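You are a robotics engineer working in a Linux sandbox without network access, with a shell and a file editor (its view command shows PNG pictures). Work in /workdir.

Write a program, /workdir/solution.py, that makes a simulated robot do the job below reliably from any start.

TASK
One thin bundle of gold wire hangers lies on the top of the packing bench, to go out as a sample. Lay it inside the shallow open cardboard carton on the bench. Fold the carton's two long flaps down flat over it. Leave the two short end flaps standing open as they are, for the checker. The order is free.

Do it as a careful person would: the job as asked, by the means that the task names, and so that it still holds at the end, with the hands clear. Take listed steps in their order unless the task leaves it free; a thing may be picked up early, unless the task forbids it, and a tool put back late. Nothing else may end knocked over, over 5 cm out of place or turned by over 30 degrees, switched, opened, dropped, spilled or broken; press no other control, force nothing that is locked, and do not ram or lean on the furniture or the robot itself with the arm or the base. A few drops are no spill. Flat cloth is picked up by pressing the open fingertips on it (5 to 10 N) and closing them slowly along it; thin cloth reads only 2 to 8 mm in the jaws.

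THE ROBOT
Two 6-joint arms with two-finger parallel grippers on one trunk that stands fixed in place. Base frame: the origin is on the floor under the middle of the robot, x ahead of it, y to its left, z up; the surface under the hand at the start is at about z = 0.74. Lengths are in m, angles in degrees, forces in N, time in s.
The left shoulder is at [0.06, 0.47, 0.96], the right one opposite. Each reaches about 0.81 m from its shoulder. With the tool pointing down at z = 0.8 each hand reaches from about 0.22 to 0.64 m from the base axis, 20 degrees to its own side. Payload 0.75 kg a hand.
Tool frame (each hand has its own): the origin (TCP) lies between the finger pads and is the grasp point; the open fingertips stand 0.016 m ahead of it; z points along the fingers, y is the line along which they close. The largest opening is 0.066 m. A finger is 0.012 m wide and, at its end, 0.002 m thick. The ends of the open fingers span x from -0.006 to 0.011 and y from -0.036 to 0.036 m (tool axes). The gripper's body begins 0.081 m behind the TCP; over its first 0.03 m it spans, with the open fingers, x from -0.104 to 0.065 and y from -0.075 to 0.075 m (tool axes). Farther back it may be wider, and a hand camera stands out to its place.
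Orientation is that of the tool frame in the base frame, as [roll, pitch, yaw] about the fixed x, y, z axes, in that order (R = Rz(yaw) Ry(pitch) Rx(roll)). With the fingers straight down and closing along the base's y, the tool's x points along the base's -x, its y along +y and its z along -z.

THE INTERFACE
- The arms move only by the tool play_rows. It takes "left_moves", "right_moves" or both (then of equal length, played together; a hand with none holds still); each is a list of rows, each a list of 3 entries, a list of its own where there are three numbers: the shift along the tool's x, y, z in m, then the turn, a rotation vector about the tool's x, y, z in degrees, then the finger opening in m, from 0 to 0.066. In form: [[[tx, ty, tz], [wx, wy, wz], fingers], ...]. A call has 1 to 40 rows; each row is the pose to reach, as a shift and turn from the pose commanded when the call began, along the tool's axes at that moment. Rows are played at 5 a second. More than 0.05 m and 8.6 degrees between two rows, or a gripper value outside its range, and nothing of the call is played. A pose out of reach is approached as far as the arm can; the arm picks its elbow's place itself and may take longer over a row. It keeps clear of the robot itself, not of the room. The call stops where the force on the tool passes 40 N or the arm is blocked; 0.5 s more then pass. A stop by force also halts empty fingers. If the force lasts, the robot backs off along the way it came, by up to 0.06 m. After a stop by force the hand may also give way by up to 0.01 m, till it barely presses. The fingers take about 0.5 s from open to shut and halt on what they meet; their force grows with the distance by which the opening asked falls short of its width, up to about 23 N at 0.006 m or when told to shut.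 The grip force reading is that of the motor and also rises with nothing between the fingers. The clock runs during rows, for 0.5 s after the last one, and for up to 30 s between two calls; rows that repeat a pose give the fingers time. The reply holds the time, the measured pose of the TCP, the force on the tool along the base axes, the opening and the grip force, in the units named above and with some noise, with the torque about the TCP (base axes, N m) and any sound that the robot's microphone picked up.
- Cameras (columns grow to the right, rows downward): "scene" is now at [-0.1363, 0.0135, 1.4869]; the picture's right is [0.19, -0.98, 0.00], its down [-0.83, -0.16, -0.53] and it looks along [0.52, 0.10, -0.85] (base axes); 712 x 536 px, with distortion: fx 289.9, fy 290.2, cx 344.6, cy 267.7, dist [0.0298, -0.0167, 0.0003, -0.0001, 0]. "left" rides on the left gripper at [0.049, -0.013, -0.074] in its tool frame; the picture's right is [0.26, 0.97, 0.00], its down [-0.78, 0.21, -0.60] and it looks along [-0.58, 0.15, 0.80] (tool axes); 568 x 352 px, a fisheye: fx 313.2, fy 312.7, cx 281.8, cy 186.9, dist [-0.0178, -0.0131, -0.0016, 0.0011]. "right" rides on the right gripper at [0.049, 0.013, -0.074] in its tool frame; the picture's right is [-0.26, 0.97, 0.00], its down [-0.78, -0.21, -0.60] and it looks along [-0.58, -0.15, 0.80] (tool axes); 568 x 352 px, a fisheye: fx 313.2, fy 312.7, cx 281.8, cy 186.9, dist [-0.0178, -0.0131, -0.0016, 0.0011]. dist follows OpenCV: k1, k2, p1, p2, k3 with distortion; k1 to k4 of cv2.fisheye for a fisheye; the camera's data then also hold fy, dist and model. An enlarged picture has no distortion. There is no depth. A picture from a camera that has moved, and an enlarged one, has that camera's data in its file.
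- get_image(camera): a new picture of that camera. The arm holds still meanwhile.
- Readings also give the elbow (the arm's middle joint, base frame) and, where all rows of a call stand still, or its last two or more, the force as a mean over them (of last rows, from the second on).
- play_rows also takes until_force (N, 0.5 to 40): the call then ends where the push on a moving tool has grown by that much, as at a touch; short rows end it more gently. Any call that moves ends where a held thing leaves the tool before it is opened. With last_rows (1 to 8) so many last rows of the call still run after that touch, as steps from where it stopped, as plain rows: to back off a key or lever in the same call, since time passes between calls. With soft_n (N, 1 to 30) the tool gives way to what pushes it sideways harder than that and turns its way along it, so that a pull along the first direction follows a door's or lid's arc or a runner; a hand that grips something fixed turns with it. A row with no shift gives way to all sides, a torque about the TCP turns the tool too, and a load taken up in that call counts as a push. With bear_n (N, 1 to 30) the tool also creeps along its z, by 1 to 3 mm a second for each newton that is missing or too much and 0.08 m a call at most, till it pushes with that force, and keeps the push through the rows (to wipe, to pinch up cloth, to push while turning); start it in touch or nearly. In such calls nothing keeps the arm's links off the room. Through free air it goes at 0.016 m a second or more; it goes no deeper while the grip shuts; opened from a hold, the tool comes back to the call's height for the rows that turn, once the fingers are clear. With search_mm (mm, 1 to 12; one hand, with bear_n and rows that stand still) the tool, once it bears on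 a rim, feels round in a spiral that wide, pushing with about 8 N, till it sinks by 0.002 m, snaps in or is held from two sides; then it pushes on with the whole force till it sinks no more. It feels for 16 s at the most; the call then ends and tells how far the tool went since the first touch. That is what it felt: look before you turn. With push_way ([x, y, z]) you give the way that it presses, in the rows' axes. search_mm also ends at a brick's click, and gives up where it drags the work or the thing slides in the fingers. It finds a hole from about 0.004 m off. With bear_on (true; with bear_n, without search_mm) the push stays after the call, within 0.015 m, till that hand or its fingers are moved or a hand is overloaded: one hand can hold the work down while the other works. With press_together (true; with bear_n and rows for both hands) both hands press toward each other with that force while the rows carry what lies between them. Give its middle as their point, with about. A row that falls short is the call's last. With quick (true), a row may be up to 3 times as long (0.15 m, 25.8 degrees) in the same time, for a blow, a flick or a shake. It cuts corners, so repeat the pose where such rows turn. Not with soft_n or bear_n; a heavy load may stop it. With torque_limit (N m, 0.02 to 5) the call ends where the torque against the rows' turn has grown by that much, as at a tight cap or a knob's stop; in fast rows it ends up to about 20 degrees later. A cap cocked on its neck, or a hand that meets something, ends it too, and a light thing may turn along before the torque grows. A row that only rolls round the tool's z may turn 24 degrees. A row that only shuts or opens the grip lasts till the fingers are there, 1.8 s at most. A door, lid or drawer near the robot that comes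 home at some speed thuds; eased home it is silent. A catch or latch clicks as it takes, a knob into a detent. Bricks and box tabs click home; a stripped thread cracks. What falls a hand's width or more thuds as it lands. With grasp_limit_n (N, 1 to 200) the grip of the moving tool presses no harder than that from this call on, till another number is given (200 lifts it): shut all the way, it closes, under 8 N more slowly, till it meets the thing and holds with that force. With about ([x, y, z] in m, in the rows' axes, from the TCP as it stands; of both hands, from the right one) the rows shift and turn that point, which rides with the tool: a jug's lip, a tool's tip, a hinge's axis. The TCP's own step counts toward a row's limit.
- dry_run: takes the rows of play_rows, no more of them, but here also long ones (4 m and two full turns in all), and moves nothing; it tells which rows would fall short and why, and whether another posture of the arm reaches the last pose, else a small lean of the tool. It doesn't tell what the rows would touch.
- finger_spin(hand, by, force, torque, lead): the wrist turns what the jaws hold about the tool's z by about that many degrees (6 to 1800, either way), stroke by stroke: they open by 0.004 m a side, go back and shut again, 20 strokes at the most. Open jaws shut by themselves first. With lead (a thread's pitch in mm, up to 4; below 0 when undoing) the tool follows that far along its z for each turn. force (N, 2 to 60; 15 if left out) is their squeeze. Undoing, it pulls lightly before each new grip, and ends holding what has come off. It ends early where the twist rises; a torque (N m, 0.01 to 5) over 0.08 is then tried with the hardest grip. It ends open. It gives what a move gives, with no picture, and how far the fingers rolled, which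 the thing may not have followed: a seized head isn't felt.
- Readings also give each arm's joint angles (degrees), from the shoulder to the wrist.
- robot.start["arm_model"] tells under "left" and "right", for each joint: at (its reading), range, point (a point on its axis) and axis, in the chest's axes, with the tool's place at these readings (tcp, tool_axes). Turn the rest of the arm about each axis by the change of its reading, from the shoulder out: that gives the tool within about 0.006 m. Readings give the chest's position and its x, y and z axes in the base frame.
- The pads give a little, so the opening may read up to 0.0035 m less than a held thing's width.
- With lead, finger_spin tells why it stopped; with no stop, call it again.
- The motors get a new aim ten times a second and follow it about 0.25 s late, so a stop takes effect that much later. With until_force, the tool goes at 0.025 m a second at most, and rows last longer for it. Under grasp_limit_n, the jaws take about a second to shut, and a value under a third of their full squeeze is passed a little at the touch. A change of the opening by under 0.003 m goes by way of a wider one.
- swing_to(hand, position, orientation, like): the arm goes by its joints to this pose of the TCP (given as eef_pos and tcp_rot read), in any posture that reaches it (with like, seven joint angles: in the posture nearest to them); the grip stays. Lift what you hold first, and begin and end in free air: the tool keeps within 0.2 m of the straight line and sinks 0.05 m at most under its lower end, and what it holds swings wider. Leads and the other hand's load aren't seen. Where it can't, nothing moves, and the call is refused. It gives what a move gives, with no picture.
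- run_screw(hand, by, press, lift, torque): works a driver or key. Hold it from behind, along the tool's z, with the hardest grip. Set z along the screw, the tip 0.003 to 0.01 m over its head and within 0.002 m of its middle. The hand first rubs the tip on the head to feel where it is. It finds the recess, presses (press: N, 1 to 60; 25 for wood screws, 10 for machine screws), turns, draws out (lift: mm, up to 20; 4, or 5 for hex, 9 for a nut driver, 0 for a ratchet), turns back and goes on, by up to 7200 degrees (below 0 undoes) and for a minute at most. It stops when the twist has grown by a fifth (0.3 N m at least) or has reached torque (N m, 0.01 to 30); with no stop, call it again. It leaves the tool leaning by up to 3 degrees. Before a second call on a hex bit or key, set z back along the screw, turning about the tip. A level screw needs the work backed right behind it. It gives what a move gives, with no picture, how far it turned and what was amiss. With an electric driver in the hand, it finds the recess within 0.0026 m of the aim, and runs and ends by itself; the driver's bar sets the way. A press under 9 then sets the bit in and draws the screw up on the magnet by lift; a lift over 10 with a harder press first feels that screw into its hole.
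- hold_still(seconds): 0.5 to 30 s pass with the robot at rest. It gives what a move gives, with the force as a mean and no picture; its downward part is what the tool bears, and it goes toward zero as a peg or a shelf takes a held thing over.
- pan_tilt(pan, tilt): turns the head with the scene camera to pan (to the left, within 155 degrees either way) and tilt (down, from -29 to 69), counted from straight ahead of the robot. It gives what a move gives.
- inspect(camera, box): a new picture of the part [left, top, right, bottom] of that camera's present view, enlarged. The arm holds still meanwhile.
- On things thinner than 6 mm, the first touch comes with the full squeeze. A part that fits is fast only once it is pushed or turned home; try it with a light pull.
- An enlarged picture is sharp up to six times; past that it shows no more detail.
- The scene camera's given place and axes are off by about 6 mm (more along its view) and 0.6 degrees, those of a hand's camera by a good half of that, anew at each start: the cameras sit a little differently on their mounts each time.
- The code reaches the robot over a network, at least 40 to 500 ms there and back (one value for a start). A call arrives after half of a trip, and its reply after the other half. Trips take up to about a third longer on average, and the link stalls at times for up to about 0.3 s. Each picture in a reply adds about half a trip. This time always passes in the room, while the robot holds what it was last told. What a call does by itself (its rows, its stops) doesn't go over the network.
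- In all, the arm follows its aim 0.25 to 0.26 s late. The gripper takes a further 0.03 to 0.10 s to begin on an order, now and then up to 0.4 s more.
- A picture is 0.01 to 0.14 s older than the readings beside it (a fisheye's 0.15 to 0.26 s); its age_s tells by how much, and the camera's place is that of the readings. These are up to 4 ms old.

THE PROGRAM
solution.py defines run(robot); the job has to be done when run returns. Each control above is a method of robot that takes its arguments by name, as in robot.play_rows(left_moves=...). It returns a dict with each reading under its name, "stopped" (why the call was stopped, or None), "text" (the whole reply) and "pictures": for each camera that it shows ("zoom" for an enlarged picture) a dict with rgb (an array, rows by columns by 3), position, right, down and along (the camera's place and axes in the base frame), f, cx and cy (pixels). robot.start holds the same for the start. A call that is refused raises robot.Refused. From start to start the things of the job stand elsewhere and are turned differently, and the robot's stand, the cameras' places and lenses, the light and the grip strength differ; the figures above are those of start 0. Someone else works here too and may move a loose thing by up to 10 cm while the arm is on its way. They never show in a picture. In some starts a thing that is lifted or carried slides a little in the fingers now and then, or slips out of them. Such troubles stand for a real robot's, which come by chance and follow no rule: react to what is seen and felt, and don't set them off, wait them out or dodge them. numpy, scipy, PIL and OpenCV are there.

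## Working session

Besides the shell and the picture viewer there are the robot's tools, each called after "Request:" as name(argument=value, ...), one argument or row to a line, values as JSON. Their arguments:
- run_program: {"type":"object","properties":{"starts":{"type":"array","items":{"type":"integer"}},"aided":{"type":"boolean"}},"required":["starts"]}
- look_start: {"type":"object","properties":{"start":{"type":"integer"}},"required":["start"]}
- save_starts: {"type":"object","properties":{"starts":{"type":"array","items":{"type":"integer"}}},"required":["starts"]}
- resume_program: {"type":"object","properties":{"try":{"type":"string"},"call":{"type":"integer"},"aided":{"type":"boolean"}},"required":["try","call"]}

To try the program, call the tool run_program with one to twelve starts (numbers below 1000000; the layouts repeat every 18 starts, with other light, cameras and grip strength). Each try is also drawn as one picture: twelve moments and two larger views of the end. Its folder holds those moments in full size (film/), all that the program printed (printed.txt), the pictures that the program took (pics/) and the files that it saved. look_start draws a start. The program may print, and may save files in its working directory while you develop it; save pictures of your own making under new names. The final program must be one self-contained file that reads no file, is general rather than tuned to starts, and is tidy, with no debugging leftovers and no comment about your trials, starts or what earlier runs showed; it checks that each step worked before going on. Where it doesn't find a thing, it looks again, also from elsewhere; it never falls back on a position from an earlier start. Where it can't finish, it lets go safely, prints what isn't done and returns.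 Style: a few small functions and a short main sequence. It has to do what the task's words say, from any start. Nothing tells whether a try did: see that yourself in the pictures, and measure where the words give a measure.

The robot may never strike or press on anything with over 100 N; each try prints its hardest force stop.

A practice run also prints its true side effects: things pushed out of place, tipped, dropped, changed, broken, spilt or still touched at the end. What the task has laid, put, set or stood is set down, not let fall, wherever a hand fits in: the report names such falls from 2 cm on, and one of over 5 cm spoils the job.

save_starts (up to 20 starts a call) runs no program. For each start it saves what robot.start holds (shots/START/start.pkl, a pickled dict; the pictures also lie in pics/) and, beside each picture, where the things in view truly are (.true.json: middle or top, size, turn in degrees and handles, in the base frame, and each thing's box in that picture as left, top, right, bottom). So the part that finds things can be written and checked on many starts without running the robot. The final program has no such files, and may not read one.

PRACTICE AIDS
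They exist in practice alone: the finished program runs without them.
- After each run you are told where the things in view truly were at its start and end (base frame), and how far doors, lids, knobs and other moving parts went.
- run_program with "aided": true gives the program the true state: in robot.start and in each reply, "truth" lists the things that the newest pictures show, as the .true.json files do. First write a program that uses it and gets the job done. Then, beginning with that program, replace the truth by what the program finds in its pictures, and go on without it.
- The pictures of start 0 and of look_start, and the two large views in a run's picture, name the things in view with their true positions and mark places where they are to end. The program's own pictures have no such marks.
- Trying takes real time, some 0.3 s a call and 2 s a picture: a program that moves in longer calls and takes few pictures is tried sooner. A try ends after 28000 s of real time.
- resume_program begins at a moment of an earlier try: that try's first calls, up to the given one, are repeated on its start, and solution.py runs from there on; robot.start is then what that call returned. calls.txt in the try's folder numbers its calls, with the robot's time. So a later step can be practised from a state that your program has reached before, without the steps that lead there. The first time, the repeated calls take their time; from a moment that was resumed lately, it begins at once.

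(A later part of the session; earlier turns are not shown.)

Request:
run_program(
  starts=[19,21,23,28,29,30],
  aided=true,
)

```text
start 19: the program ran to its end; ended at 96 s after 67 calls; force stops 0; side effects: none; picture: runs/010_start19/film.png
truly, at the start (base frame, m): thin hanger bundle middle [0.378, 0.453, 0.754], turned -90.0 degrees; sample carton top [0.492, -0.063, 0.748], turned -71.0 degrees; sample carton back flap middle [0.597, -0.028, 0.864], turned to -10.0 degrees (shut 90.0, open 0.0); sample carton front flap middle [0.379, -0.101, 0.862], turned to -20.0 degrees (shut 90.0, open 0.0); sample carton left flap middle [0.417, 0.159, 0.853], turned to -30.0 degrees (shut 90.0, open 0.0); sample carton right flap middle [0.567, -0.285, 0.853], turned to -30.0 degrees (shut 90.0, open 0.0); sample carton middle [0.492, -0.063, 0.777], turned -71.0 degrees; old returns label middle [0.45, -0.51, 1.011], turned -86.0 degrees; marker pen middle [0.41, 0.255, 0.749], turned -35.0 degrees; rubber stamp middle [0.5, 0.25, 0.779], turned -90.0 degrees
truly, at the end (base frame, m): thin hanger bundle middle [0.483, -0.063, 0.761], turned -69.0 degrees; sample carton back flap middle [0.534, -0.05, 0.817], turned to 89.9 degrees (shut 90.0, open 0.0); sample carton front flap middle [0.429, -0.088, 0.817], turned to 90.0 degrees (shut 90.0, open 0.0); old returns label middle [0.45, -0.51, 1.011], turned -86.0 degrees; lot card middle [0.412, 0.384, 0.74], turned -87.0 degrees; sample carton left flap middle [0.401, 0.152, 0.852], turned to -31.6 degrees (shut 90.0, open 0.0); sponge middle [0.53, 0.435, 0.756]; marker pen middle [0.41, 0.255, 0.749], turned -35.0 degrees; rubber stamp middle [0.5, 0.25, 0.779], turned -90.0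 degrees; printer power switch middle [0.658, 0.327, 0.834], slid to 0.0 (shut 0.0, open 0.016)
truly, parts that move: sample carton back flap turns from 90 (shut) to 0 (open) degrees: -10 at the start, -10 to 90.2 on the way, 89.9 at the end; sample carton front flap turns from 90 (shut) to 0 (open) degrees: -20 at the start, -21.5 to 90.1 on the way, 90 at the end; sample carton left flap turns from 90 (shut) to 0 (open) degrees: -30 at the start, -31.6 to -30 on the way, -31.6 at the end; sample carton right flap turns from 90 (shut) to 0 (open) degrees: -30 at the start, -30.7 to -30 on the way, -30.7 at the end; printer power switch slides from 0 (shut) to 16 (open) mm: 0 at the start, 0 to 0 on the way, 0 at the end; label drawer slides from 0 (shut) to 340 (open) mm: 0 at the start, 0 to 0 on the way, 0 at the end; print key slides from 0 (shut) to 3 (open) mm: -0 at the start, -0 to -0 on the way, -0 at the end; printer lid turns from 0 (shut) to 105 (open) degrees: -0 at the start, -0 to -0 on the way, -0 at the end
0.56, -0.13] w 0.0069 30.9 q [34.3, 49.9, 0.0, 73.9, 32.7, 43.1, -74.5] 
low t 57.5 err [4. 3. 3.] v [ 1.5 -2.1] w 0.0069 ([0.483, -0.063, 0.761], -69.0, 0, [0.395, -0.096, 0.764], [0.748, 0.775])
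open t 60.2 err [5. 3. 2.] v [ 1.8 -2.3] w 0.0299 ([0.483, -0.063, 0.761], -69.0, 0, [0.395, -0.096, 0.764], [0.748, 0.775])
([('back ', -9.9), ('front', -21.5), ('left ', -31.6), ('right', -30.6)], [0.481, -0.069, 0.777], -70.0)
fold 1 left -0.14
outside left t 71.2 pos [0.5851, 0.1213, 0.8933] rot [-165.4, 9.9, -158.6] err [ 0.8 -0.3  6. ] [-0.7 -0.2  0.1] F [-13.7, 9.4, -0.2] T [-0.12, -0.18, -0.02] w 0.0001 24.0 q [33.4, 51.0, 0.0, 42.5, 0.6, 68.9, 53.4] 
([('back ', -9.9), ('front', -21.5), ('left ', -31.6)], [0.481, -0.069, 0.777], -70.0)
75 left t 74.4 pos [0.4815, 0.0372, 0.8574] rot [-172.2, 3.2, -159.9] err [2.3 0.4 6.4] [-0.5 -0.1 -0.1] F [3.2, -2.4, 5.4] T [0.3, 0.17, -0.06] w 0.0001 23.8 q [45.7, 53.6, 0.0, 43.2, 0.3, 74.8, 65.4] 
([('back ', 75.2), ('front', -21.5), ('left ', -31.6), ('right', -30.6)], [0.481, -0.069, 0.777], -70.0)
flat left t 76.1 pos [0.4813, 0.035, 0.8373] rot [-172.5, 3.1, -160.0] err [ 2.3 -1.5 16.4] [-0.9 -0.6 -0.2] F [-17.7, 19.2, 10.2] T [-0.02, 0.14, -0.04] w 0.0001 22.8 q [45.8, 55.5, 0.0, 43.3, 0.3, 73.1, 65.5] 
([('back ', 90.2), ('front', -21.5), ('left ', -31.6), ('right', -30.6)], [0.481, -0.069, 0.777], -70.0)
([('back ', 90.0), ('front', -21.5), ('left ', -31.6)], [0.481, -0.069, 0.777], -70.0)
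fold -1 right 0
outside right t 86.0 pos [0.3279, -0.123, 0.8945] rot [179.8, 0.6, -160.2] err [1.9 2.4 6.5] [ 0.4 -0.5 -0.2] F [3.0, 3.0, 7.3] T [-0.29, 0.23, 0.02] w 0.0 24.4 q [52.4, 21.0, 0.0, 93.5, -0.2, 64.9, 32.6] 
([('back ', 90.0), ('front', -21.5), ('right', -30.6), ('left ', -31.6)], [0.481, -0.069, 0.777], -70.0)
75 right t 89.4 pos [0.4446, -0.0803, 0.8536] rot [-179.8, -0.4, -160.0] err [-3.1  0.8  2.5] [-0.3  0.3  0. ] F [-18.7, -16.8, 1.4] T [-0.32, 0.25, -0.01] w 0.0 24.1 q [45.4, 46.2, 0.0, 57.6, 0.0, 76.7, 25.4] 
([('back ', 89.9), ('front', 73.6), ('right', -30.7), ('left ', -31.6)], [0.481, -0.069, 0.777], -70.0)
flat right t 91.1 pos [0.4507, -0.0772, 0.8337] rot [179.7, 0.7, -160.1] err [ 2.6  3.8 12.7] [ 0.5 -0.6 -0.1] F [4.6, 5.2, 12.5] T [-0.42, 0.39, -0.01] w 0.0 24.1 q [45.2, 48.1, 0.0, 57.9, 0.0, 73.2, 25.3] 
([('back ', 89.9), ('front', 90.1), ('right', -30.7), ('left ', -31.6)], [0.481, -0.069, 0.777], -70.0)
([('back ', 89.9), ('front', 90.0), ('left ', -31.6)], [0.481, -0.069, 0.777], -70.0)

start 21: the program ran to its end; ended at 37 s after 23 calls; force stops 0; side effects: sample carton front flap is still touched; bundle was dropped, not set down; picture: runs/010_start21/film.png
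truly, at the start (base frame, m): thin hanger bundle middle [0.378, 0.503, 0.754], turned -90.0 degrees; sample carton top [0.436, -0.009, 0.748], turned -52.0 degrees; sample carton back flap middle [0.524, 0.059, 0.864], turned to -10.0 degrees (shut 90.0, open 0.0); sample carton front flap middle [0.342, -0.082, 0.862], turned to -20.0 degrees (shut 90.0, open 0.0); sample carton left flap middle [0.293, 0.177, 0.853], turned to -30.0 degrees (shut 90.0, open 0.0); sample carton middle [0.436, -0.009, 0.777], turned -52.0 degrees; sample carton right flap middle [0.579, -0.195, 0.853], turned to -30.0 degrees (shut 90.0, open 0.0); marker pen middle [0.41, 0.305, 0.749], turned -35.0 degrees; old returns label middle [0.45, -0.46, 1.011], turned -86.0 degrees; rubber stamp middle [0.5, 0.3, 0.779], turned -90.0 degrees
truly, at the end (base frame, m): thin hanger bundle middle [0.354, 0.063, 0.827], turned -82.0 degrees; sample carton top [0.438, -0.01, 0.748], turned -53.0 degrees; sample carton back flap middle [0.527, 0.058, 0.864], turned to -10.7 degrees (shut 90.0, open 0.0); sample carton front flap middle [0.319, -0.101, 0.829], turned to -75.8 degrees (shut 90.0, open 0.0); old returns label middle [0.45, -0.46, 1.011], turned -86.0 degrees; lot card middle [0.415, 0.435, 0.74], turned -87.0 degrees; sample carton left flap middle [0.281, 0.195, 0.813], turned to -88.9 degrees (shut 90.0, open 0.0); marker pen middle [0.41, 0.305, 0.749], turned -35.0 degrees; rubber stamp middle [0.5, 0.3, 0.779], turned -90.0 degrees; sponge middle [0.53, 0.485, 0.756]; sealed cardboard box middle [0.548, -0.522, 0.942], turned -92.0 degrees; printer power switch middle [0.658, 0.377, 0.834], slid to 0.0 (shut 0.0, open 0.016)
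truly, parts that move: sample carton back flap turns from 90 (shut) to 0 (open) degrees: -10 at the start, -10.7 to -10 on the way, -10.7 at the end; sample carton front flap turns from 90 (shut) to 0 (open) degrees: -20 at the start, -75.8 to -20 on the way, -75.8 at the end; sample carton left flap turns from 90 (shut) to 0 (open) degrees: -30 at the start, -89.1 to -30 on the way, -88.9 at the end; sample carton right flap turns from 90 (shut) to 0 (open) degrees: -30 at the start, -30.4 to -30 on the way, -30.4 at the end; printer power switch slides from 0 (shut) to 16 (open) mm: 0 at the start, 0 to 0 on the way, 0 at the end; label drawer slides from 0 (shut) to 340 (open) mm: 0 at the start, 0 to 0 on the way, 0 at the end; print key slides from 0 (shut) to 3 (open) mm: -0 at the start, -0 to -0 on the way, -0 at the end
down left t 16.1 pos [0.3834, 0.5266, 0.76] rot [180.0, -24.9, -64.9] err [ 1.5 -3.6  3.2] [-0.7 -0.4  0. ] F [1.2, 1.9, 5.0] T [-0.2, 0.16, -0.11] w 0.0548 0.0 q [-24.8, 24.6, 0.0, 128.1, 45.6, 36.2, 50.7] 
([0.378, 0.503, 0.754], -90.0, 0, [0.285, 0.503, 0.756], [0.74, 0.768])
shut left t 18.3 pos [0.3819, 0.5262, 0.7585] rot [180.0, -24.8, -65.7] err [ 0.  -4.   1.7] [-0.6 -0.4 -0.8] F [-5.4, -0.9, 7.4] T [0.06, -0.18, -0.06] w 0.0074 22.9 q [-24.8, 24.8, 0.0, 128.1, 45.3, 36.3, 50.2] 
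shut t 18.3 err [-5.  8.  3.] v [-5.  -1.2] w 0.0074 ([0.385, 0.505, 0.754], -85.0, 0, [0.292, 0.498, 0.756], [0.74, 0.768])
lift t 20.1 err [-5.  9. -1.] v [-8.3 11.5] w 0.01 ([0.378, 0.503, 0.785], -83.0, 11, [0.286, 0.491, 0.77], [0.752, 0.817])
up t 22.7 err [-3.  5. -2.] v [-6.2 12.5] w 0.0101 ([0.381, 0.506, 0.985], -85.0, 12, [0.29, 0.497, 0.968], [0.945, 1.024])
STOP stopped in row 18 (left hand): the held thing left the tool; the commanded pose is now the measured one
 left t 28.4 pos [0.3583, 0.0865, 1.0245] rot [167.6, -23.3, -69.9] err [0. 0. 0.] [-0.  0.  0.] F [-1.1, -0.2, -0.5] T [-0.22, -0.14, 0.17] w 0.0003 15.3 q [43.5, 14.3, 0.0, 81.8, 22.9, 69.8, 145.7] stopped in row 18 (left hand): the held thing left the tool; the commanded pose is now the measured one
lost t 28.4 err [ -15.   42. -189.] v [-16.9  -3.4] w 0.0003 ([0.354, 0.063, 0.826], -82.0, 14, [0.264, 0.052, 0.85], [0.781, 0.871])
LOST
STOP stopped in row 1 (left hand): the held thing left the tool; the commanded pose is now the measured one
OUT OF REACH ([0.354, 0.063, 0.827], -82.0, 12, [0.264, 0.051, 0.848], [0.784, 0.87])

start 23: the program ran to its end; ended at 81 s after 63 calls; force stops 1, the hardest at 40 N; side effects: bundle is still touched; picture: runs/010_start23/film.png
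truly, at the start (base frame, m): thin hanger bundle middle [0.428, 0.503, 0.754], turned -90.0 degrees; sample carton top [0.46, -0.132, 0.748], turned 173.0 degrees; sample carton back flap middle [0.447, -0.243, 0.864], turned to -10.0 degrees (shut 90.0, open 0.0); sample carton front flap middle [0.473, -0.014, 0.862], turned to -20.0 degrees (shut 90.0, open 0.0); sample carton right flap middle [0.227, -0.106, 0.853], turned to -30.0 degrees (shut 90.0, open 0.0); sample carton middle [0.46, -0.132, 0.777], turned 173.0 degrees; sample carton left flap middle [0.693, -0.159, 0.853], turned to -30.0 degrees (shut 90.0, open 0.0); marker pen middle [0.46, 0.305, 0.749], turned -35.0 degrees; rubber stamp middle [0.55, 0.3, 0.779], turned -90.0 degrees
truly, at the end (base frame, m): thin hanger bundle middle [0.373, 0.03, 0.925], turned -116.0 degrees; sample carton top [0.46, -0.132, 0.748], turned 173.0 degrees; sample carton back flap middle [0.447, -0.243, 0.864], turned to -10.0 degrees (shut 90.0, open 0.0); sample carton front flap middle [0.473, -0.014, 0.862], turned to -20.0 degrees (shut 90.0, open 0.0); sample carton right flap middle [0.227, -0.106, 0.853], turned to -30.0 degrees (shut 90.0, open 0.0); sample carton middle [0.46, -0.132, 0.777], turned 173.0 degrees; marker pen middle [0.46, 0.305, 0.749], turned -35.0 degrees; lot card middle [0.463, 0.433, 0.74], turned -87.0 degrees; sample carton left flap middle [0.693, -0.159, 0.853], turned to -30.0 degrees (shut 90.0, open 0.0); rubber stamp middle [0.55, 0.3, 0.779], turned -90.0 degrees; wire hanger middle [0.775, 0.015, 0.887], turned -90.0 degrees; sponge middle [0.58, 0.485, 0.756]; wire hanger middle [0.805, 0.015, 0.887], turned -90.0 degrees
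truly, parts that move: sample carton back flap turns from 90 (shut) to 0 (open) degrees: -10 at the start, -10 to -10 on the way, -10 at the end; sample carton front flap turns from 90 (shut) to 0 (open) degrees: -20 at the start, -20 to -20 on the way, -20 at the end; sample carton right flap turns from 90 (shut) to 0 (open) degrees: -30 at the start, -30 to -30 on the way, -30 at the end; sample carton left flap turns from 90 (shut) to 0 (open) degrees: -30 at the start, -30 to -30 on the way, -30 at the end; printer power switch slides from 0 (shut) to 16 (open) mm: 0 at the start, 0 to 0 on the way, 0 at the end; print key slides from 0 (shut) to 3 (open) mm: -0 at the start, -0 to -0 on the way, -0 at the end
 [0.1647, 0.36
in right t 69.8 pos [0.3474, 0.0521, 0.9919] rot [-176.1, 29.1, -120.8] err [-1.3 -2.1 -3.6] [-0.9  0.6  0.2] F [-10.3, -18.1, -3.2] T [-0.38, 0.12, -0.1] w 0.0501 0.1 q [63.1, 29.8, 0.0, 64.9, -6.8, 56.7, 7.1] 
clock: 69.8
left_eef_pos: [0.3637, 0.0862, 1.0062]
left_tcp_rot: [167.7, -21.6, -70.2]
left_contact_force: [-9.3, 8.5, -10.6]
left_wrist_torque: [-0.24, -0.61, 0.1]
left_grip_width: 0.0092
left_finger_force: 32.5
left_joint angles: [43.4, 16.5, 0.0, 81.7, 22.2, 69.3, 145.1]
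left_elbow: [0.1629, 0.37
in right t 70.6 pos [0.3523, 0.0521, 0.993] rot [-176.2, 29.8, -121.0] err [-0.7 -0.7 -1.8] [-0.7  0.4  0.3] F [-4.1, -6.3, 0.9] T [-0.42, 0.08, -0.03] w 0.0501 0.1 q [62.6, 29.9, 0.0, 64.8, -6.8, 56.0, 7.0] 
shut right t 72.5 pos [0.3567, 0.0513, 0.9935] rot [-176.5, 30.3, -122.3] err [ 3.7 -1.5 -1.3] [-0.1  0.4 -0.9] F [0.2, 0.0, 3.5] T [-0.25, 0.0, -0.25] w 0.0068 32.4 q [62.3, 29.9, 0.0, 64.8, -7.0, 55.5, 8.0] 
both t 72.5 err [ 2. -5. -4.] v [-3.4  1.8] w 0.0068 ([0.353, 0.078, 0.983], -96.0, 8, [0.261, 0.087, 0.974], [0.945, 1.022])
let go left t 74.2 pos [0.363, 0.0839, 1.0072] rot [166.9, -21.9, -69.4] err [  2.4  -1.  -16.9] [1.3 0.9 0.2] F [-7.1, 5.3, -7.7] T [-0.24, -0.37, 0.21] w 0.05 0.0 q [43.4, 16.6, 0.0, 81.6, 22.8, 69.2, 145.6] 
back left t 75.3 pos [0.3683, 0.1101, 1.0506] rot [165.9, -19.4, -69.8] err [  2.7  -5.6 -36.1] [ 3.3  2.6 -0.5] F [3.0, 1.8, -12.8] T [-0.47, -0.27, 0.01] w 0.0497 0.0 q [40.5, 15.1, 0.0, 75.0, 22.0, 80.5, 146.3] 
took right t 79.1 pos [0.355, 0.0512, 0.9818] rot [-176.0, 29.0, -120.9] err [  2.   -1.6 -13. ] [-1.4  0.7  0.3] F [0.5, -1.7, -4.3] T [0.09, -0.39, 0.02] w 0.0079 31.7 q [62.4, 30.8, 0.0, 65.2, -6.8, 55.5, 6.7] 
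took t 79.1 err [ 2. -3. -6.] v [-2. 10.] w 0.0079 ([0.352, 0.078, 0.969], -98.0, 16, [0.261, 0.087, 0.947], [0.909, 1.029])
STOP stopped in row 6 (right hand): the force on the tool passed its limit at 40 N (the readings are from after the stop); the commanded pose is now the measured one
 right t 81.1 pos [0.3682, 0.004, 0.9368] rot [-174.3, 23.9, -141.8] err [0. 0. 0.] [-0.  0. -0.] F [-9.0, -19.0, -7.6] T [-0.66, -0.06, -0.15] w 0.0068 32.1 q [62.1, 30.9, 0.0, 72.2, -17.3, 58.2, 31.7] stopped in row 6 (right hand): the force on the tool passed its limit at 40 N (the readings are from after the stop); the commanded pose is now the measured one
lost t 81.1 err [ 2. -5. -3.] v [-3.9  3.5] w 0.0068 ([0.373, 0.03, 0.925], -116.0, 13, [0.289, 0.069, 0.915], [0.861, 0.989])
LOST

start 28: the program ran to its end; ended at 47 s after 41 calls; force stops 1, the hardest at 40 N; side effects: bundle was dropped, not set down; picture: runs/010_start28/film.png
truly, at the start (base frame, m): thin hanger bundle middle [0.478, 0.403, 0.754], turned -90.0 degrees; sample carton top [0.526, -0.219, 0.748], turned 17.0 degrees; sample carton back flap middle [0.493, -0.113, 0.864], turned to -10.0 degrees (shut 90.0, open 0.0); sample carton front flap middle [0.562, -0.333, 0.862], turned to -20.0 degrees (shut 90.0, open 0.0); sample carton left flap middle [0.302, -0.289, 0.853], turned to -30.0 degrees (shut 90.0, open 0.0); old returns label middle [0.55, -0.56, 1.011], turned -86.0 degrees; sample carton middle [0.526, -0.219, 0.777], turned 17.0 degrees; marker pen middle [0.51, 0.205, 0.749], turned -35.0 degrees; sealed cardboard box middle [0.648, -0.622, 0.942], turned -92.0 degrees; tool drawer middle [0.381, 0.12, 0.621], slid to 0.0 (shut 0.0, open 0.34); spares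 drawer middle [0.381, -0.34, 0.621], slid to 0.0 (shut 0.0, open 0.34); rubber stamp middle [0.6, 0.2, 0.779], turned -90.0 degrees
truly, at the end (base frame, m): thin hanger bundle middle [0.374, 0.016, 0.753], turned -111.0 degrees; sample carton top [0.526, -0.219, 0.748], turned 17.0 degrees; sample carton back flap middle [0.493, -0.113, 0.864], turned to -10.0 degrees (shut 90.0, open 0.0); sample carton front flap middle [0.562, -0.333, 0.862], turned to -20.0 degrees (shut 90.0, open 0.0); sample carton left flap middle [0.302, -0.289, 0.853], turned to -30.0 degrees (shut 90.0, open 0.0); lot card middle [0.515, 0.335, 0.74], turned -87.0 degrees; old returns label middle [0.55, -0.56, 1.011], turned -86.0 degrees
truly, parts that move: sample carton back flap turns from 90 (shut) to 0 (open) degrees: -10 at the start, -10 to -10 on the way, -10 at the end; sample carton front flap turns from 90 (shut) to 0 (open) degrees: -20 at the start, -20 to -20 on the way, -20 at the end; sample carton left flap turns from 90 (shut) to 0 (open) degrees: -30 at the start, -30 to -30 on the way, -30 at the end; tool drawer slides from 0 (shut) to 340 (open) mm: 0 at the start, 0 to 0 on the way, 0 at the end; spares drawer slides from 0 (shut) to 340 (open) mm: 0 at the start, 0 to 0 on the way, 0 at the end; label drawer slides from 0 (shut) to 340 (open) mm: 0 at the start, 0 to 0 on the way, 0 at the end; printer power switch slides from 0 (shut) to 16 (open) mm: 0 at the start, 0 to 0 on the way, 0 at the end; print key slides from 0 (shut) to 3 (open) mm: -0 at the start, -0 to -0 on the way, -0 at the end
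 -122.0] err [-1.7 -2.1 -1.3] [-1.  -0.1  0.2] F [-11.4, -18.4, -4.7] T [-0.42, 0.12, -0.02] w 0.0499 0.1 q [61.2, 28.6, 0.0, 62.7, -1.8, 61.4, 3.6] 
clock: 30.3
left_eef_pos: [0.3609, 0.0901, 1.0198]
left_tcp_rot: [167.6, -22.7, -70.7]
left_contact_force: [-9.3, 9.0, -10.9]
left_wrist_torque: [-0.05, -0.6, 0.08]
left_grip_width: 0.0086
left_finger_force: 28.8
left_joint angles: [43.0, 14.8, 0.0, 81.9, 22.9, 70.1, 144.4]
left_elbow: [0.1609, 0.37
in right t 31.1 pos [0.3506, 0.0428, 1.0121] rot [-180.0, 28.0, -122.2] err [-1.5  0.  -1.2] [-1.  -0.1  0.3] F [-4.7, -6.1, 1.0] T [-0.34, 0.14, 0.03] w 0.0499 0.0 q [61.0, 28.6, 0.0, 62.6, -1.8, 60.9, 3.7] 
shut right t 33.0 pos [0.3517, 0.0438, 1.0119] rot [-179.7, 28.4, -122.0] err [-0.4  1.  -1.4] [-0.8 -0.5  0.4] F [3.9, 6.3, 6.5] T [-0.41, 0.17, 0.02] w 0.0067 29.3 q [61.0, 28.6, 0.0, 62.8, -2.0, 60.3, 3.6] 
both t 33.0 err [4. 0. 0.] v [ 0.9 -2.3] w 0.0067 ([0.351, 0.068, 1.006], -98.0, 1, [0.259, 0.081, 1.009], [0.989, 1.024])
let go left t 34.6 pos [0.36, 0.0882, 1.0209] rot [166.7, -22.9, -69.5] err [-0.6  3.3 -3.2] [0.3 0.7 0. ] F [-1.1, 1.3, -2.6] T [0.23, 0.05, -0.11] w 0.0495 0.1 q [42.9, 14.8, 0.0, 81.8, 23.6, 70.2, 145.2] 
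back left t 35.8 pos [0.3669, 0.1157, 1.0738] rot [166.0, -22.4, -69.2] err [  1.3  -0.  -12.9] [0.6 1.5 0.1] F [-1.2, -0.1, -9.9] T [-0.25, -0.26, 0.1] w 0.0495 0.0 q [39.4, 12.3, 0.0, 75.3, 23.5, 80.6, 145.9] 
took right t 39.7 pos [0.352, 0.0415, 1.002] rot [-179.3, 27.3, -121.6] err [ -0.1  -1.3 -11.3] [-1.9 -0.3  0.6] F [-2.1, -2.4, 0.0] T [-0.25, -0.46, -0.02] w 0.0083 28.9 q [60.9, 29.2, 0.0, 63.4, -2.1, 60.3, 3.2] 
took t 39.7 err [ 4.  1. -2.] v [3.7 4.6] w 0.0083 ([0.352, 0.066, 0.994], -101.0, 7, [0.261, 0.083, 0.986], [0.956, 1.032])
STOP stopped in row 4 (right hand): the force on the tool passed its limit at 40 N (the readings are from after the stop); the commanded pose is now the measured one
 right t 41.3 pos [0.3728, -0.0018, 0.9459] rot [-177.9, 21.4, -130.3] err [0. 0. 0.] [-0.  0. -0.] F [-12.4, -19.5, -5.1] T [-0.08, -0.6, 0.05] w 0.0083 29.1 q [58.1, 29.1, 0.0, 72.7, -6.1, 57.4, 11.1] stopped in row 4 (right hand): the force on the tool passed its limit at 40 N (the readings are from after the stop); the commanded pose is now the measured one
lost t 41.3 err [ 3.  2. -2.] v [3.7 4.3] w 0.0083 ([0.377, 0.022, 0.935], -110.0, 11, [0.289, 0.053, 0.929], [0.879, 0.992])
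LOST
OUT OF REACH ([0.374, 0.016, 0.753], -111.0, 0, [0.287, 0.049, 0.756], [0.74, 0.767])

start 29: the program ran to its end; ended at 94 s after 67 calls; force stops 0; side effects: none; picture: runs/010_start29/film.png
truly, at the start (base frame, m): thin hanger bundle middle [0.428, 0.503, 0.754], turned -90.0 degrees; sample carton top [0.459, -0.129, 0.748], turned 150.0 degrees; sample carton back flap middle [0.403, -0.225, 0.864], turned to -10.0 degrees (shut 90.0, open 0.0); sample carton front flap middle [0.519, -0.026, 0.862], turned to -20.0 degrees (shut 90.0, open 0.0); sample carton right flap middle [0.257, -0.011, 0.853], turned to -30.0 degrees (shut 90.0, open 0.0); old returns label middle [0.5, -0.46, 1.011], turned -86.0 degrees; marker pen middle [0.46, 0.305, 0.749], turned -35.0 degrees; sample carton middle [0.459, -0.129, 0.777], turned 150.0 degrees; rubber stamp middle [0.55, 0.3, 0.779], turned -90.0 degrees; sample carton left flap middle [0.661, -0.248, 0.853], turned to -30.0 degrees (shut 90.0, open 0.0)
truly, at the end (base frame, m): thin hanger bundle middle [0.466, -0.124, 0.761], turned 148.0 degrees; sample carton back flap middle [0.435, -0.17, 0.817], turned to 90.0 degrees (shut 90.0, open 0.0); sample carton front flap middle [0.493, -0.075, 0.817], turned to 89.8 degrees (shut 90.0, open 0.0); old returns label middle [0.5, -0.46, 1.011], turned -86.0 degrees; lot card middle [0.465, 0.435, 0.74], turned -87.0 degrees; marker pen middle [0.46, 0.305, 0.749], turned -35.0 degrees; rubber stamp middle [0.55, 0.3, 0.779], turned -90.0 degrees; sponge middle [0.58, 0.485, 0.756]; sample carton right flap middle [0.264, -0.001, 0.853], turned to -30.0 degrees (shut 90.0, open 0.0)
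truly, parts that move: sample carton back flap turns from 90 (shut) to 0 (open) degrees: -10 at the start, -10 to 90.2 on the way, 90 at the end; sample carton front flap turns from 90 (shut) to 0 (open) degrees: -20 at the start, -20 to 90 on the way, 89.8 at the end; sample carton right flap turns from 90 (shut) to 0 (open) degrees: -30 at the start, -30 to -30 on the way, -30 at the end; sample carton left flap turns from 90 (shut) to 0 (open) degrees: -30 at the start, -30 to -30 on the way, -30 at the end; printer power switch slides from 0 (shut) to 16 (open) mm: 0 at the start, 0 to 0 on the way, 0 at the end; print key slides from 0 (shut) to 3 (open) mm: -0 at the start, -0 to -0 on the way, -0 at the end
61, 0.27, -0.25] w 0.0068 33.4 q [53.0, 56.0, 0.0, 60.8, -26.9, 76.4, 121.9] 
low t 57.2 err [1. 0. 4.] v [-2.2  1. ] w 0.0068 ([0.463, -0.125, 0.766], 148.0, 2, [0.513, -0.046, 0.764], [0.748, 0.783])
open t 59.0 err [-0. -0. -1.] v [-2.7 -1.4] w 0.0292 ([0.466, -0.124, 0.761], 148.0, 0, [0.515, -0.045, 0.764], [0.748, 0.775])
([('back ', -10.0), ('front', -20.0), ('right', -30.0)], [0.464, -0.123, 0.777], 149.0)
fold -1 left 0.14
outside left t 69.9 pos [0.4308, 0.0894, 0.8965] rot [179.2, 0.2, 59.2] err [ 1.8 -1.1  8.5] [-0.6 -0.6  0.2] F [1.9, -2.7, 6.1] T [0.15, 0.28, -0.03] w 0.0 25.4 q [45.8, 38.8, 0.0, 62.7, 0.0, 77.7, -75.1] 
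([('back ', -10.0), ('front', -20.0), ('right', -30.0), ('left ', -30.0)], [0.464, -0.123, 0.777], 149.0)
75 left t 73.3 pos [0.3986, -0.039, 0.8596] rot [170.7, 4.3, 58.7] err [1.9 0.9 8.7] [-0.1 -0.2  0.1] F [-4.3, 7.7, 3.7] T [0.31, 0.14, -0.06] w 0.0 26.0 q [56.4, 54.0, 0.0, 42.1, -0.2, 73.7, -64.6] 
([('back ', -10.0), ('front', 68.9), ('right', -30.0), ('left ', -30.0)], [0.464, -0.123, 0.777], 149.0)
flat left t 75.0 pos [0.3986, -0.0419, 0.8318] rot [171.2, 4.1, 58.6] err [ 2.  -1.5 11. ] [-0.5 -0.5 -0.1] F [-12.7, 19.1, 4.9] T [-0.16, -0.05, 0.0] w 0.0 25.8 q [56.5, 56.7, 0.0, 42.1, -0.2, 71.5, -64.5] 
([('back ', -10.0), ('front', 90.0), ('right', -30.0), ('left ', -30.0)], [0.464, -0.123, 0.777], 149.0)
([('back ', -10.0), ('front', 90.0), ('right', -30.0)], [0.464, -0.123, 0.777], 149.0)
fold 1 right 0.07
outside right t 85.1 pos [0.3205, -0.226, 0.8948] rot [-179.9, 0.9, -121.2] err [1.5 2.4 6.8] [ 0.7 -0.6 -0.2] F [2.1, 2.9, 6.9] T [-0.25, 0.34, -0.03] w 0.0 25.3 q [43.1, 7.3, 0.0, 113.8, 0.1, 58.0, -15.8] 
([('back ', -10.0), ('front', 90.0), ('right', -30.0), ('left ', -30.0)], [0.464, -0.123, 0.777], 149.0)
75 right t 88.5 pos [0.3999, -0.1292, 0.8542] rot [179.9, -0.3, -121.2] err [-3.9 -1.1  3.1] [-0.2  0.2 -0.2] F [-14.2, -13.3, 1.7] T [-0.34, 0.38, -0.05] w 0.0 26.0 q [45.0, 32.4, 0.0, 82.8, 0.1, 65.2, -13.9] 
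([('back ', 74.6), ('front', 89.9), ('right', -30.0), ('left ', -30.0)], [0.464, -0.123, 0.777], 149.0)
flat right t 90.0 pos [0.4051, -0.1247, 0.8357] rot [-179.9, 0.8, -121.2] err [ 1.1  3.1 14.7] [ 0.6 -0.5 -0.2] F [0.6, 1.6, 18.5] T [-0.56, 0.58, -0.05] w 0.0 25.8 q [45.0, 34.6, 0.0, 82.8, 0.0, 61.8, -13.9] 
([('back ', 90.2), ('front', 89.9), ('right', -30.0), ('left ', -30.0)], [0.464, -0.123, 0.777], 149.0)
([('back ', 90.0), ('front', 89.8), ('right', -30.0)], [0.464, -0.123, 0.777], 149.0)

start 30: the program ran to its end; ended at 127 s after 67 calls; force stops 0; side effects: none; picture: runs/010_start30/film.png
truly, at the start (base frame, m): thin hanger bundle middle [0.478, 0.503, 0.754], turned -90.0 degrees; sample carton top [0.472, -0.033, 0.748], turned 9.0 degrees; sample carton back flap middle [0.455, 0.077, 0.864], turned to -10.0 degrees (shut 90.0, open 0.0); sample carton front flap middle [0.491, -0.151, 0.862], turned to -20.0 degrees (shut 90.0, open 0.0); sample carton left flap middle [0.241, -0.07, 0.853], turned to -30.0 degrees (shut 90.0, open 0.0); sample carton middle [0.472, -0.033, 0.777], turned 9.0 degrees; marker pen middle [0.51, 0.305, 0.749], turned -35.0 degrees; rubber stamp middle [0.6, 0.3, 0.779], turned -90.0 degrees; tool drawer middle [0.381, 0.22, 0.621], slid to 0.0 (shut 0.0, open 0.34); sample carton right flap middle [0.703, 0.004, 0.853], turned to -30.0 degrees (shut 90.0, open 0.0); lot card middle [0.515, 0.435, 0.74], turned -87.0 degrees
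truly, at the end (base frame, m): thin hanger bundle middle [0.473, -0.027, 0.761], turned -171.0 degrees; sample carton top [0.471, -0.031, 0.748], turned 9.0 degrees; sample carton back flap middle [0.463, 0.024, 0.817], turned to 90.0 degrees (shut 90.0, open 0.0); sample carton front flap middle [0.48, -0.086, 0.817], turned to 89.8 degrees (shut 90.0, open 0.0); sample carton left flap middle [0.24, -0.066, 0.853], turned to -30.1 degrees (shut 90.0, open 0.0); old returns label middle [0.55, -0.46, 1.011], turned -86.0 degrees; lot card middle [0.515, 0.435, 0.74], turned -87.0 degrees; marker pen middle [0.51, 0.305, 0.749], turned -35.0 degrees
truly, parts that move: sample carton back flap turns from 90 (shut) to 0 (open) degrees: -10 at the start, -10 to 90.1 on the way, 90 at the end; sample carton front flap turns from 90 (shut) to 0 (open) degrees: -20 at the start, -20.2 to 90.1 on the way, 89.8 at the end; sample carton left flap turns from 90 (shut) to 0 (open) degrees: -30 at the start, -30.1 to -30 on the way, -30.1 at the end; tool drawer slides from 0 (shut) to 340 (open) mm: 0 at the start, 0 to 0 on the way, 0 at the end; sample carton right flap turns from 90 (shut) to 0 (open) degrees: -30 at the start, -30 to -30 on the way, -30 at the end; label drawer slides from 0 (shut) to 340 (open) mm: 0 at the start, 0 to 0 on the way, 0 at the end; printer power switch slides from 0 (shut) to 16 (open) mm: 0 at the start, 0 to 0 on the way, 0 at the end; print key slides from 0 (shut) to 3 (open) mm: -0 at the start, -0 to -0 on the way, -0 at the end
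 9.1, 11.7] T [-0.79, 0.24, -0.21] w 0.0072 22.2 q [56.9, 54.9, 0.0, 63.0, -32.6, 56.0, 85.7] 
low t 80.0 err [4. 1. 2.] v [ 4.7 -0.6] w 0.0072 ([0.473, -0.026, 0.764], -171.0, 1, [0.459, 0.067, 0.764], [0.748, 0.779])
open t 82.7 err [ 6.  6. -2.] v [ 4.9 -1.2] w 0.0297 ([0.473, -0.027, 0.761], -171.0, 0, [0.459, 0.066, 0.764], [0.748, 0.775])
([('back ', -9.9), ('front', -20.2), ('left ', -30.0)], [0.471, -0.031, 0.777], 9.0)
fold 1 right 0.14
outside right t 95.3 pos [0.3602, -0.2136, 0.8948] rot [-179.5, 0.8, -81.1] err [1.7 2.3 6.8] [ 0.9 -0.4 -0.1] F [0.6, 2.0, 5.5] T [-0.21, 0.24, -0.04] w 0.0001 15.6 q [40.3, 13.6, 0.0, 105.0, 0.5, 60.6, -58.9] 
([('back ', -9.9), ('front', -20.2), ('left ', -30.0), ('right', -30.0)], [0.471, -0.031, 0.777], 9.0)
75 right t 99.1 pos [0.3788, -0.0826, 0.8562] rot [179.8, 0.2, -81.2] err [-0.9 -1.3  5.1] [ 0.2  0.2 -0.2] F [-10.7, -12.7, 1.6] T [-0.26, 0.25, 0.02] w 0.0001 15.9 q [50.4, 35.8, 0.0, 76.2, 0.3, 68.0, -48.5] 
([('back ', -9.9), ('front', 73.9), ('left ', -30.0), ('right', -30.0)], [0.471, -0.031, 0.777], 9.0)
flat right t 101.8 pos [0.3819, -0.0783, 0.8356] rot [-179.4, 0.9, -81.2] err [ 2.2  2.6 14.6] [ 1.  -0.5 -0.2] F [2.1, 2.2, 15.5] T [-0.46, 0.36, -0.01] w 0.0001 16.0 q [50.5, 37.8, 0.0, 76.9, 0.3, 64.3, -48.5] 
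([('back ', -9.9), ('front', 90.1), ('left ', -30.0), ('right', -30.0)], [0.471, -0.031, 0.777], 9.0)
([('back ', -9.9), ('front', 89.9), ('left ', -30.0)], [0.471, -0.031, 0.777], 9.0)
fold -1 left 0.07
outside left t 113.7 pos [0.3769, 0.1191, 0.8972] rot [179.7, 0.8, 99.2] err [ 0.8 -1.9  9.2] [-0.7 -0.4  0.2] F [4.2, -2.9, 5.1] T [0.23, 0.31, 0.04] w 0.0 16.7 q [47.8, 26.9, 0.0, 83.4, 0.2, 69.0, -33.0] 
([('back ', -9.9), ('front', 89.9), ('left ', -30.0), ('right', -30.0)], [0.471, -0.031, 0.777], 9.0)
75 left t 117.6 pos [0.4156, -0.0039, 0.858] rot [177.5, 4.8, 98.8] err [-0.6 -1.3  6.9] [-0.4 -0.2 -0.1] F [6.5, -8.6, 5.2] T [0.31, 0.2, 0.03] w 0.0 17.4 q [53.1, 53.3, 0.0, 43.4, 0.0, 78.0, -28.0] 
([('back ', 71.9), ('front', 89.9), ('left ', -30.0), ('right', -30.0)], [0.471, -0.031, 0.777], 9.0)
flat left t 120.2 pos [0.4162, -0.0039, 0.835] rot [177.8, 4.1, 98.9] err [-0.3 -0.7 14. ] [-0.5 -0.4 -0. ] F [-16.1, 22.0, 10.1] T [0.42, 0.34, 0.06] w 0.0 16.9 q [53.1, 55.3, 0.0, 43.8, 0.0, 76.3, -28.0] 
([('back ', 90.1), ('front', 89.8), ('left ', -30.0), ('right', -30.0)], [0.471, -0.031, 0.777], 9.0)
([('back ', 90.0), ('front', 89.8), ('left ', -30.1)], [0.471, -0.031, 0.777], 9.0)
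```

```bash
cd /workdir; for s in 23 28; do echo == $s; grep -v '^left_\|^clock\|^right_' runs/010_start$s/printed.txt | cut -c1-260; done; cat runs/010_start23/calls.txt | cut -c1-200 | tail -12
```

```text
== 23
down left t 14.6 pos [0.4337, 0.5284, 0.7623] rot [179.8, -25.3, -64.5] err [-0.2 -4.7  1.8] [-1.3 -0.2  0. ] F [-0.2, 0.6, 5.8] T [-0.2, 0.2, -0.16] w 0.0552 0.1 q [-21.9, 29.1, 0.0, 117.4, 41.8, 40.0, 59.4] 
([0.428, 0.503, 0.754], -90.0, 0, [0.335, 0.503, 0.756], [0.74, 0.768])
shut left t 16.5 pos [0.4342, 0.5285, 0.7617] rot [180.0, -25.4, -64.5] err [ 0.3 -4.6  1.2] [-1.3 -0.4  0.1] F [-1.1, 1.5, 7.1] T [-0.05, 0.01, -0.1] w 0.0071 32.2 q [-21.9, 29.2, 0.0, 117.4, 42.1, 39.7, 59.1] 
shut t 16.5 err [ 2. -5. -1.] v [ 1.7 -1.4] w 0.0071 ([0.424, 0.5, 0.754], -91.0, 0, [0.331, 0.502, 0.756], [0.74, 0.768])
lift t 18.1 err [  0.  -6. -38.] v [1.7 0.2] w 0.0 ([0.417, 0.5, 0.754], -91.0, 0, [0.324, 0.502, 0.756], [0.74, 0.768])
STOP stopped in row 3 (left hand): the held thing left the tool; the commanded pose is now the measured one
 left t 19.2 pos [0.4289, 0.5277, 0.8236] rot [178.5, -25.1, -64.1] err [0. 0. 0.] [0. 0. 0.] F [3.3, 2.5, 5.4] T [-0.15, 0.23, -0.2] w 0.0 23.7 q [-22.0, 19.7, 0.0, 116.9, 34.5, 48.7, 69.2] stopped in row 3 (left hand): the held thing left the tool; the comma
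lost t 19.2 err [  1.  -6. -63.] v [ 1.5 -0.1] w 0.0 ([0.417, 0.5, 0.754], -91.0, 0, [0.324, 0.502, 0.756], [0.74, 0.768])
LOST
down left t 34.0 pos [0.4222, 0.5248, 0.761] rot [179.7, -25.2, -65.6] err [-0.6 -1.  -0.7] [0.  0.2 0.1] F [2.5, 1.4, 5.6] T [-0.23, 0.17, -0.21] w 0.0546 0.0 q [-22.0, 28.3, 0.0, 119.7, 42.2, 39.3, 57.4] 
([0.417, 0.5, 0.754], -91.0, 0, [0.324, 0.502, 0.756], [0.74, 0.768])
shut left t 35.9 pos [0.4222, 0.525, 0.7598] rot [179.9, -25.2, -65.9] err [-0.6 -0.8 -1.9] [ 0.1  0.  -0.1] F [-1.2, -0.1, 5.3] T [0.17, -0.33, 0.05] w 0.0071 31.7 q [-22.1, 28.4, 0.0, 119.8, 42.6, 39.1, 56.7] 
shut t 35.9 err [ 2. -5.  1.] v [ 0.9 -1.2] w 0.0071 ([0.412, 0.497, 0.754], -92.0, 0, [0.318, 0.5, 0.756], [0.74, 0.768])
lift t 37.5 err [ 1. -6. -3.] v [1.2 5.1] w 0.0083 ([0.403, 0.497, 0.783], -93.0, 5, [0.31, 0.501, 0.778], [0.762, 0.805])
STOP stopped in row 8 (left hand): the held thing left the tool; the commanded pose is now the measured one
 left t 39.5 pos [0.4197, 0.5241, 0.9483] rot [178.3, -25.2, -65.1] err [0. 0. 0.] [ 0. -0. -0.] F [2.7, 0.1, 5.5] T [0.02, 0.22, -0.13] w 0.0 25.8 q [-22.1, 4.5, 0.0, 110.2, 27.4, 68.3, 81.4] stopped in row 8 (left hand): the held thing left the tool; the com
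lost t 39.5 err [  -2.   14. -188.] v [1.6 0.1] w 0.0 ([0.424, 0.497, 0.754], -92.0, 0, [0.331, 0.501, 0.756], [0.74, 0.768])
LOST
down left t 53.5 pos [0.4286, 0.5224, 0.7611] rot [179.6, -25.1, -67.2] err [-0.7 -1.4 -0.9] [-0.3  0.2  0.1] F [-0.1, -0.2, 6.2] T [-0.22, 0.22, -0.18] w 0.0552 0.0 q [-21.2, 29.0, 0.0, 117.9, 40.9, 40.4, 58.1] 
([0.424, 0.497, 0.754], -92.0, 0, [0.331, 0.501, 0.756], [0.74, 0.768])
shut left t 55.2 pos [0.4288, 0.5224, 0.7605] rot [179.9, -25.2, -67.3] err [-0.5 -1.4 -1.5] [-0.3 -0.1  0.1] F [1.5, 0.8, 6.3] T [-0.2, -0.02, -0.17] w 0.0072 31.9 q [-21.3, 29.1, 0.0, 118.0, 41.3, 40.2, 57.6] 
shut t 55.2 err [ 2. -5.  0.] v [ 1.3 -1.2] w 0.0072 ([0.418, 0.495, 0.754], -94.0, 0, [0.325, 0.501, 0.756], [0.74, 0.768])
lift t 56.8 err [ 0. -6. -3.] v [1.6 5.8] w 0.0084 ([0.409, 0.496, 0.781], -94.0, 5, [0.316, 0.503, 0.775], [0.759, 0.804])
up t 58.9 err [-5. -6. -6.] v [0.  5.1] w 0.0083 ([0.417, 0.504, 0.974], -93.0, 4, [0.324, 0.508, 0.97], [0.95, 0.998])
H left t 63.3 pos [0.3627, 0.0879, 1.0063] rot [167.5, -21.6, -70.0] err [  2.1   3.  -17.8] [ 1.8  0.4 -0.2] F [-14.6, 11.8, -13.7] T [-0.32, -0.64, 0.19] w 0.0092 31.4 q [43.3, 16.2, 0.0, 82.2, 22.3, 69.2, 145.1] 
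H t 63.3 err [-17.   0. -16.] v [-1.7 14.3] w 0.0092 ([0.352, 0.08, 0.985], -98.0, 4, [0.259, 0.093, 0.981], [0.958, 1.012])
pre right t 68.1 pos [0.3323, 0.0283, 1.0424] rot [-176.2, 29.3, -121.2] err [ 2.6 -2.2 -4.8] [-0.7  0.5 -0.2] F [-4.6, -10.8, -2.1] T [-0.18, 0.13, -0.06] w 0.0501 0.0 q [63.5, 22.9, 0.0, 66.5, -6.8, 61.9, 7.3] 
in right t 69.8 pos [0.3474, 0.0521, 0.9919] rot [-176.1, 29.1, -120.8] err [-1.3 -2.1 -3.6] [-0.9  0.6  0.2] F [-10.3, -18.1, -3.2] T [-0.38, 0.12, -0.1] w 0.0501 0.1 q [63.1, 29.8, 0.0, 64.9, -6.8, 56.7, 7.1] 
in right t 70.6 pos [0.3523, 0.0521, 0.993] rot [-176.2, 29.8, -121.0] err [-0.7 -0.7 -1.8] [-0.7  0.4  0.3] F [-4.1, -6.3, 0.9] T [-0.42, 0.08, -0.03] w 0.0501 0.1 q [62.6, 29.9, 0.0, 64.8, -6.8, 56.0, 7.0] 
shut right t 72.5 pos [0.3567, 0.0513, 0.9935] rot [-176.5, 30.3, -122.3] err [ 3.7 -1.5 -1.3] [-0.1  0.4 -0.9] F [0.2, 0.0, 3.5] T [-0.25, 0.0, -0.25] w 0.0068 32.4 q [62.3, 29.9, 0.0, 64.8, -7.0, 55.5, 8.0] 
both t 72.5 err [ 2. -5. -4.] v [-3.4  1.8] w 0.0068 ([0.353, 0.078, 0.983], -96.0, 8, [0.261, 0.087, 0.974], [0.945, 1.022])
let go left t 74.2 pos [0.363, 0.0839, 1.0072] rot [166.9, -21.9, -69.4] err [  2.4  -1.  -16.9] [1.3 0.9 0.2] F [-7.1, 5.3, -7.7] T [-0.24, -0.37, 0.21] w 0.05 0.0 q [43.4, 16.6, 0.0, 81.6, 22.8, 69.2, 145.6] 
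back left t 75.3 pos [0.3683, 0.1101, 1.0506] rot [165.9, -19.4, -69.8] err [  2.7  -5.6 -36.1] [ 3.3  2.6 -0.5] F [3.0, 1.8, -12.8] T [-0.47, -0.27, 0.01] w 0.0497 0.0 q [40.5, 15.1, 0.0, 75.0, 22.0, 80.5, 146.3] 
took right t 79.1 pos [0.355, 0.0512, 0.9818] rot [-176.0, 29.0, -120.9] err [  2.   -1.6 -13. ] [-1.4  0.7  0.3] F [0.5, -1.7, -4.3] T [0.09, -0.39, 0.02] w 0.0079 31.7 q [62.4, 30.8, 0.0, 65.2, -6.8, 55.5, 6.7] 
took t 79.1 err [ 2. -3. -6.] v [-2. 10.] w 0.0079 ([0.352, 0.078, 0.969], -98.0, 16, [0.261, 0.087, 0.947], [0.909, 1.029])
STOP stopped in row 6 (right hand): the force on the tool passed its limit at 40 N (the readings are from after the stop); the commanded pose is now the measured one
 right t 81.1 pos [0.3682, 0.004, 0.9368] rot [-174.3, 23.9, -141.8] err [0. 0. 0.] [-0.  0. -0.] F [-9.0, -19.0, -7.6] T [-0.66, -0.06, -0.15] w 0.0068 32.1 q [62.1, 30.9, 0.0, 72.2, -17.3, 58.2, 31.7] stopped in row 6 (right hand): the force on the tool pass
lost t 81.1 err [ 2. -5. -3.] v [-3.9  3.5] w 0.0068 ([0.373, 0.03, 0.925], -116.0, 13, [0.289, 0.069, 0.915], [0.861, 0.989])
LOST
== 28
down left t 14.5 pos [0.4818, 0.4279, 0.7597] rot [-179.9, -25.2, -64.8] err [ 0.9 -4.7  3.1] [-1.3 -0.4  0. ] F [3.2, 1.6, 4.8] T [-0.25, 0.31, -0.27] w 0.0552 0.1 q [-5.2, 32.1, 0.0, 111.7, 44.0, 35.3, 73.7] 
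([0.478, 0.403, 0.754], -90.0, 0, [0.385, 0.403, 0.756], [0.74, 0.768])
shut left t 16.3 pos [0.4818, 0.4283, 0.7592] rot [-180.0, -25.3, -64.6] err [ 0.9 -4.3  2.6] [-1.4 -0.4  0.2] F [-1.6, -0.3, 6.3] T [0.05, 0.08, -0.02] w 0.0067 29.3 q [-5.2, 32.2, 0.0, 111.8, 44.2, 35.1, 73.7] 
shut t 16.3 err [ 0. -2.  2.] v [ 0.4 -1.4] w 0.0067 ([0.475, 0.402, 0.754], -90.0, 0, [0.381, 0.402, 0.756], [0.74, 0.768])
lift t 17.9 err [ 0. -1. -1.] v [-1.2  7.4] w 0.0083 ([0.467, 0.403, 0.78], -89.0, 7, [0.374, 0.402, 0.771], [0.75, 0.81])
up t 20.2 err [-2.  0. -7.] v [-2.5  9. ] w 0.0086 ([0.474, 0.405, 0.972], -88.0, 8, [0.381, 0.402, 0.962], [0.944, 1.0])
H left t 24.0 pos [0.3603, 0.0914, 1.0187] rot [167.6, -22.6, -70.6] err [-0.3  6.5 -5.4] [ 0.9  0.  -0.7] F [-15.3, 14.2, -15.5] T [-0.06, -0.79, 0.13] w 0.0086 29.2 q [42.9, 14.6, 0.0, 82.4, 22.9, 70.0, 144.3] 
H t 24.0 err [-3.  2. -8.] v [-2.4 10.1] w 0.0086 ([0.35, 0.069, 1.006], -98.0, 1, [0.257, 0.082, 1.008], [0.988, 1.023])
pre right t 28.6 pos [0.3355, 0.0176, 1.0648] rot [-179.7, 27.8, -122.2] err [ 0.4 -2.2 -0.6] [-0.8 -0.4 -0.1] F [-10.7, -18.8, -9.4] T [0.06, -0.1, -0.04] w 0.0499 0.0 q [61.2, 22.1, 0.0, 62.9, -2.1, 67.3, 3.8] 
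in right t 30.3 pos [0.3482, 0.0421, 1.0113] rot [-179.9, 27.5, -122.0] err [-1.7 -2.1 -1.3] [-1.  -0.1  0.2] F [-11.4, -18.4, -4.7] T [-0.42, 0.12, -0.02] w 0.0499 0.1 q [61.2, 28.6, 0.0, 62.7, -1.8, 61.4, 3.6] 
in right t 31.1 pos [0.3506, 0.0428, 1.0121] rot [-180.0, 28.0, -122.2] err [-1.5  0.  -1.2] [-1.  -0.1  0.3] F [-4.7, -6.1, 1.0] T [-0.34, 0.14, 0.03] w 0.0499 0.0 q [61.0, 28.6, 0.0, 62.6, -1.8, 60.9, 3.7] 
shut right t 33.0 pos [0.3517, 0.0438, 1.0119] rot [-179.7, 28.4, -122.0] err [-0.4  1.  -1.4] [-0.8 -0.5  0.4] F [3.9, 6.3, 6.5] T [-0.41, 0.17, 0.02] w 0.0067 29.3 q [61.0, 28.6, 0.0, 62.8, -2.0, 60.3, 3.6] 
both t 33.0 err [4. 0. 0.] v [ 0.9 -2.3] w 0.0067 ([0.351, 0.068, 1.006], -98.0, 1, [0.259, 0.081, 1.009], [0.989, 1.024])
let go left t 34.6 pos [0.36, 0.0882, 1.0209] rot [166.7, -22.9, -69.5] err [-0.6  3.3 -3.2] [0.3 0.7 0. ] F [-1.1, 1.3, -2.6] T [0.23, 0.05, -0.11] w 0.0495 0.1 q [42.9, 14.8, 0.0, 81.8, 23.6, 70.2, 145.2] 
back left t 35.8 pos [0.3669, 0.1157, 1.0738] rot [166.0, -22.4, -69.2] err [  1.3  -0.  -12.9] [0.6 1.5 0.1] F [-1.2, -0.1, -9.9] T [-0.25, -0.26, 0.1] w 0.0495 0.0 q [39.4, 12.3, 0.0, 75.3, 23.5, 80.6, 145.9] 
took right t 39.7 pos [0.352, 0.0415, 1.002] rot [-179.3, 27.3, -121.6] err [ -0.1  -1.3 -11.3] [-1.9 -0.3  0.6] F [-2.1, -2.4, 0.0] T [-0.25, -0.46, -0.02] w 0.0083 28.9 q [60.9, 29.2, 0.0, 63.4, -2.1, 60.3, 3.2] 
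took t 39.7 err [ 4.  1. -2.] v [3.7 4.6] w 0.0083 ([0.352, 0.066, 0.994], -101.0, 7, [0.261, 0.083, 0.986], [0.956, 1.032])
STOP stopped in row 4 (right hand): the force on the tool passed its limit at 40 N (the readings are from after the stop); the commanded pose is now the measured one
 right t 41.3 pos [0.3728, -0.0018, 0.9459] rot [-177.9, 21.4, -130.3] err [0. 0. 0.] [-0.  0. -0.] F [-12.4, -19.5, -5.1] T [-0.08, -0.6, 0.05] w 0.0083 29.1 q [58.1, 29.1, 0.0, 72.7, -6.1, 57.4, 11.1] stopped in row 4 (right hand): the force on the tool pass
lost t 41.3 err [ 3.  2. -2.] v [3.7 4.3] w 0.0083 ([0.377, 0.022, 0.935], -110.0, 11, [0.289, 0.053, 0.929], [0.879, 0.992])
LOST
OUT OF REACH ([0.374, 0.016, 0.753], -111.0, 0, [0.287, 0.049, 0.756], [0.74, 0.767])
52 69.8 s play_rows
53 70.6 s play_rows
54 70.7 s get_image
55 72.5 s play_rows
56 72.5 s inspect
57 74.2 s play_rows
58 75.3 s play_rows
59 79.1 s play_rows
60 79.2 s get_image
61 79.3 s inspect
62 79.4 s get_image
63 81.1 s play_rows
```

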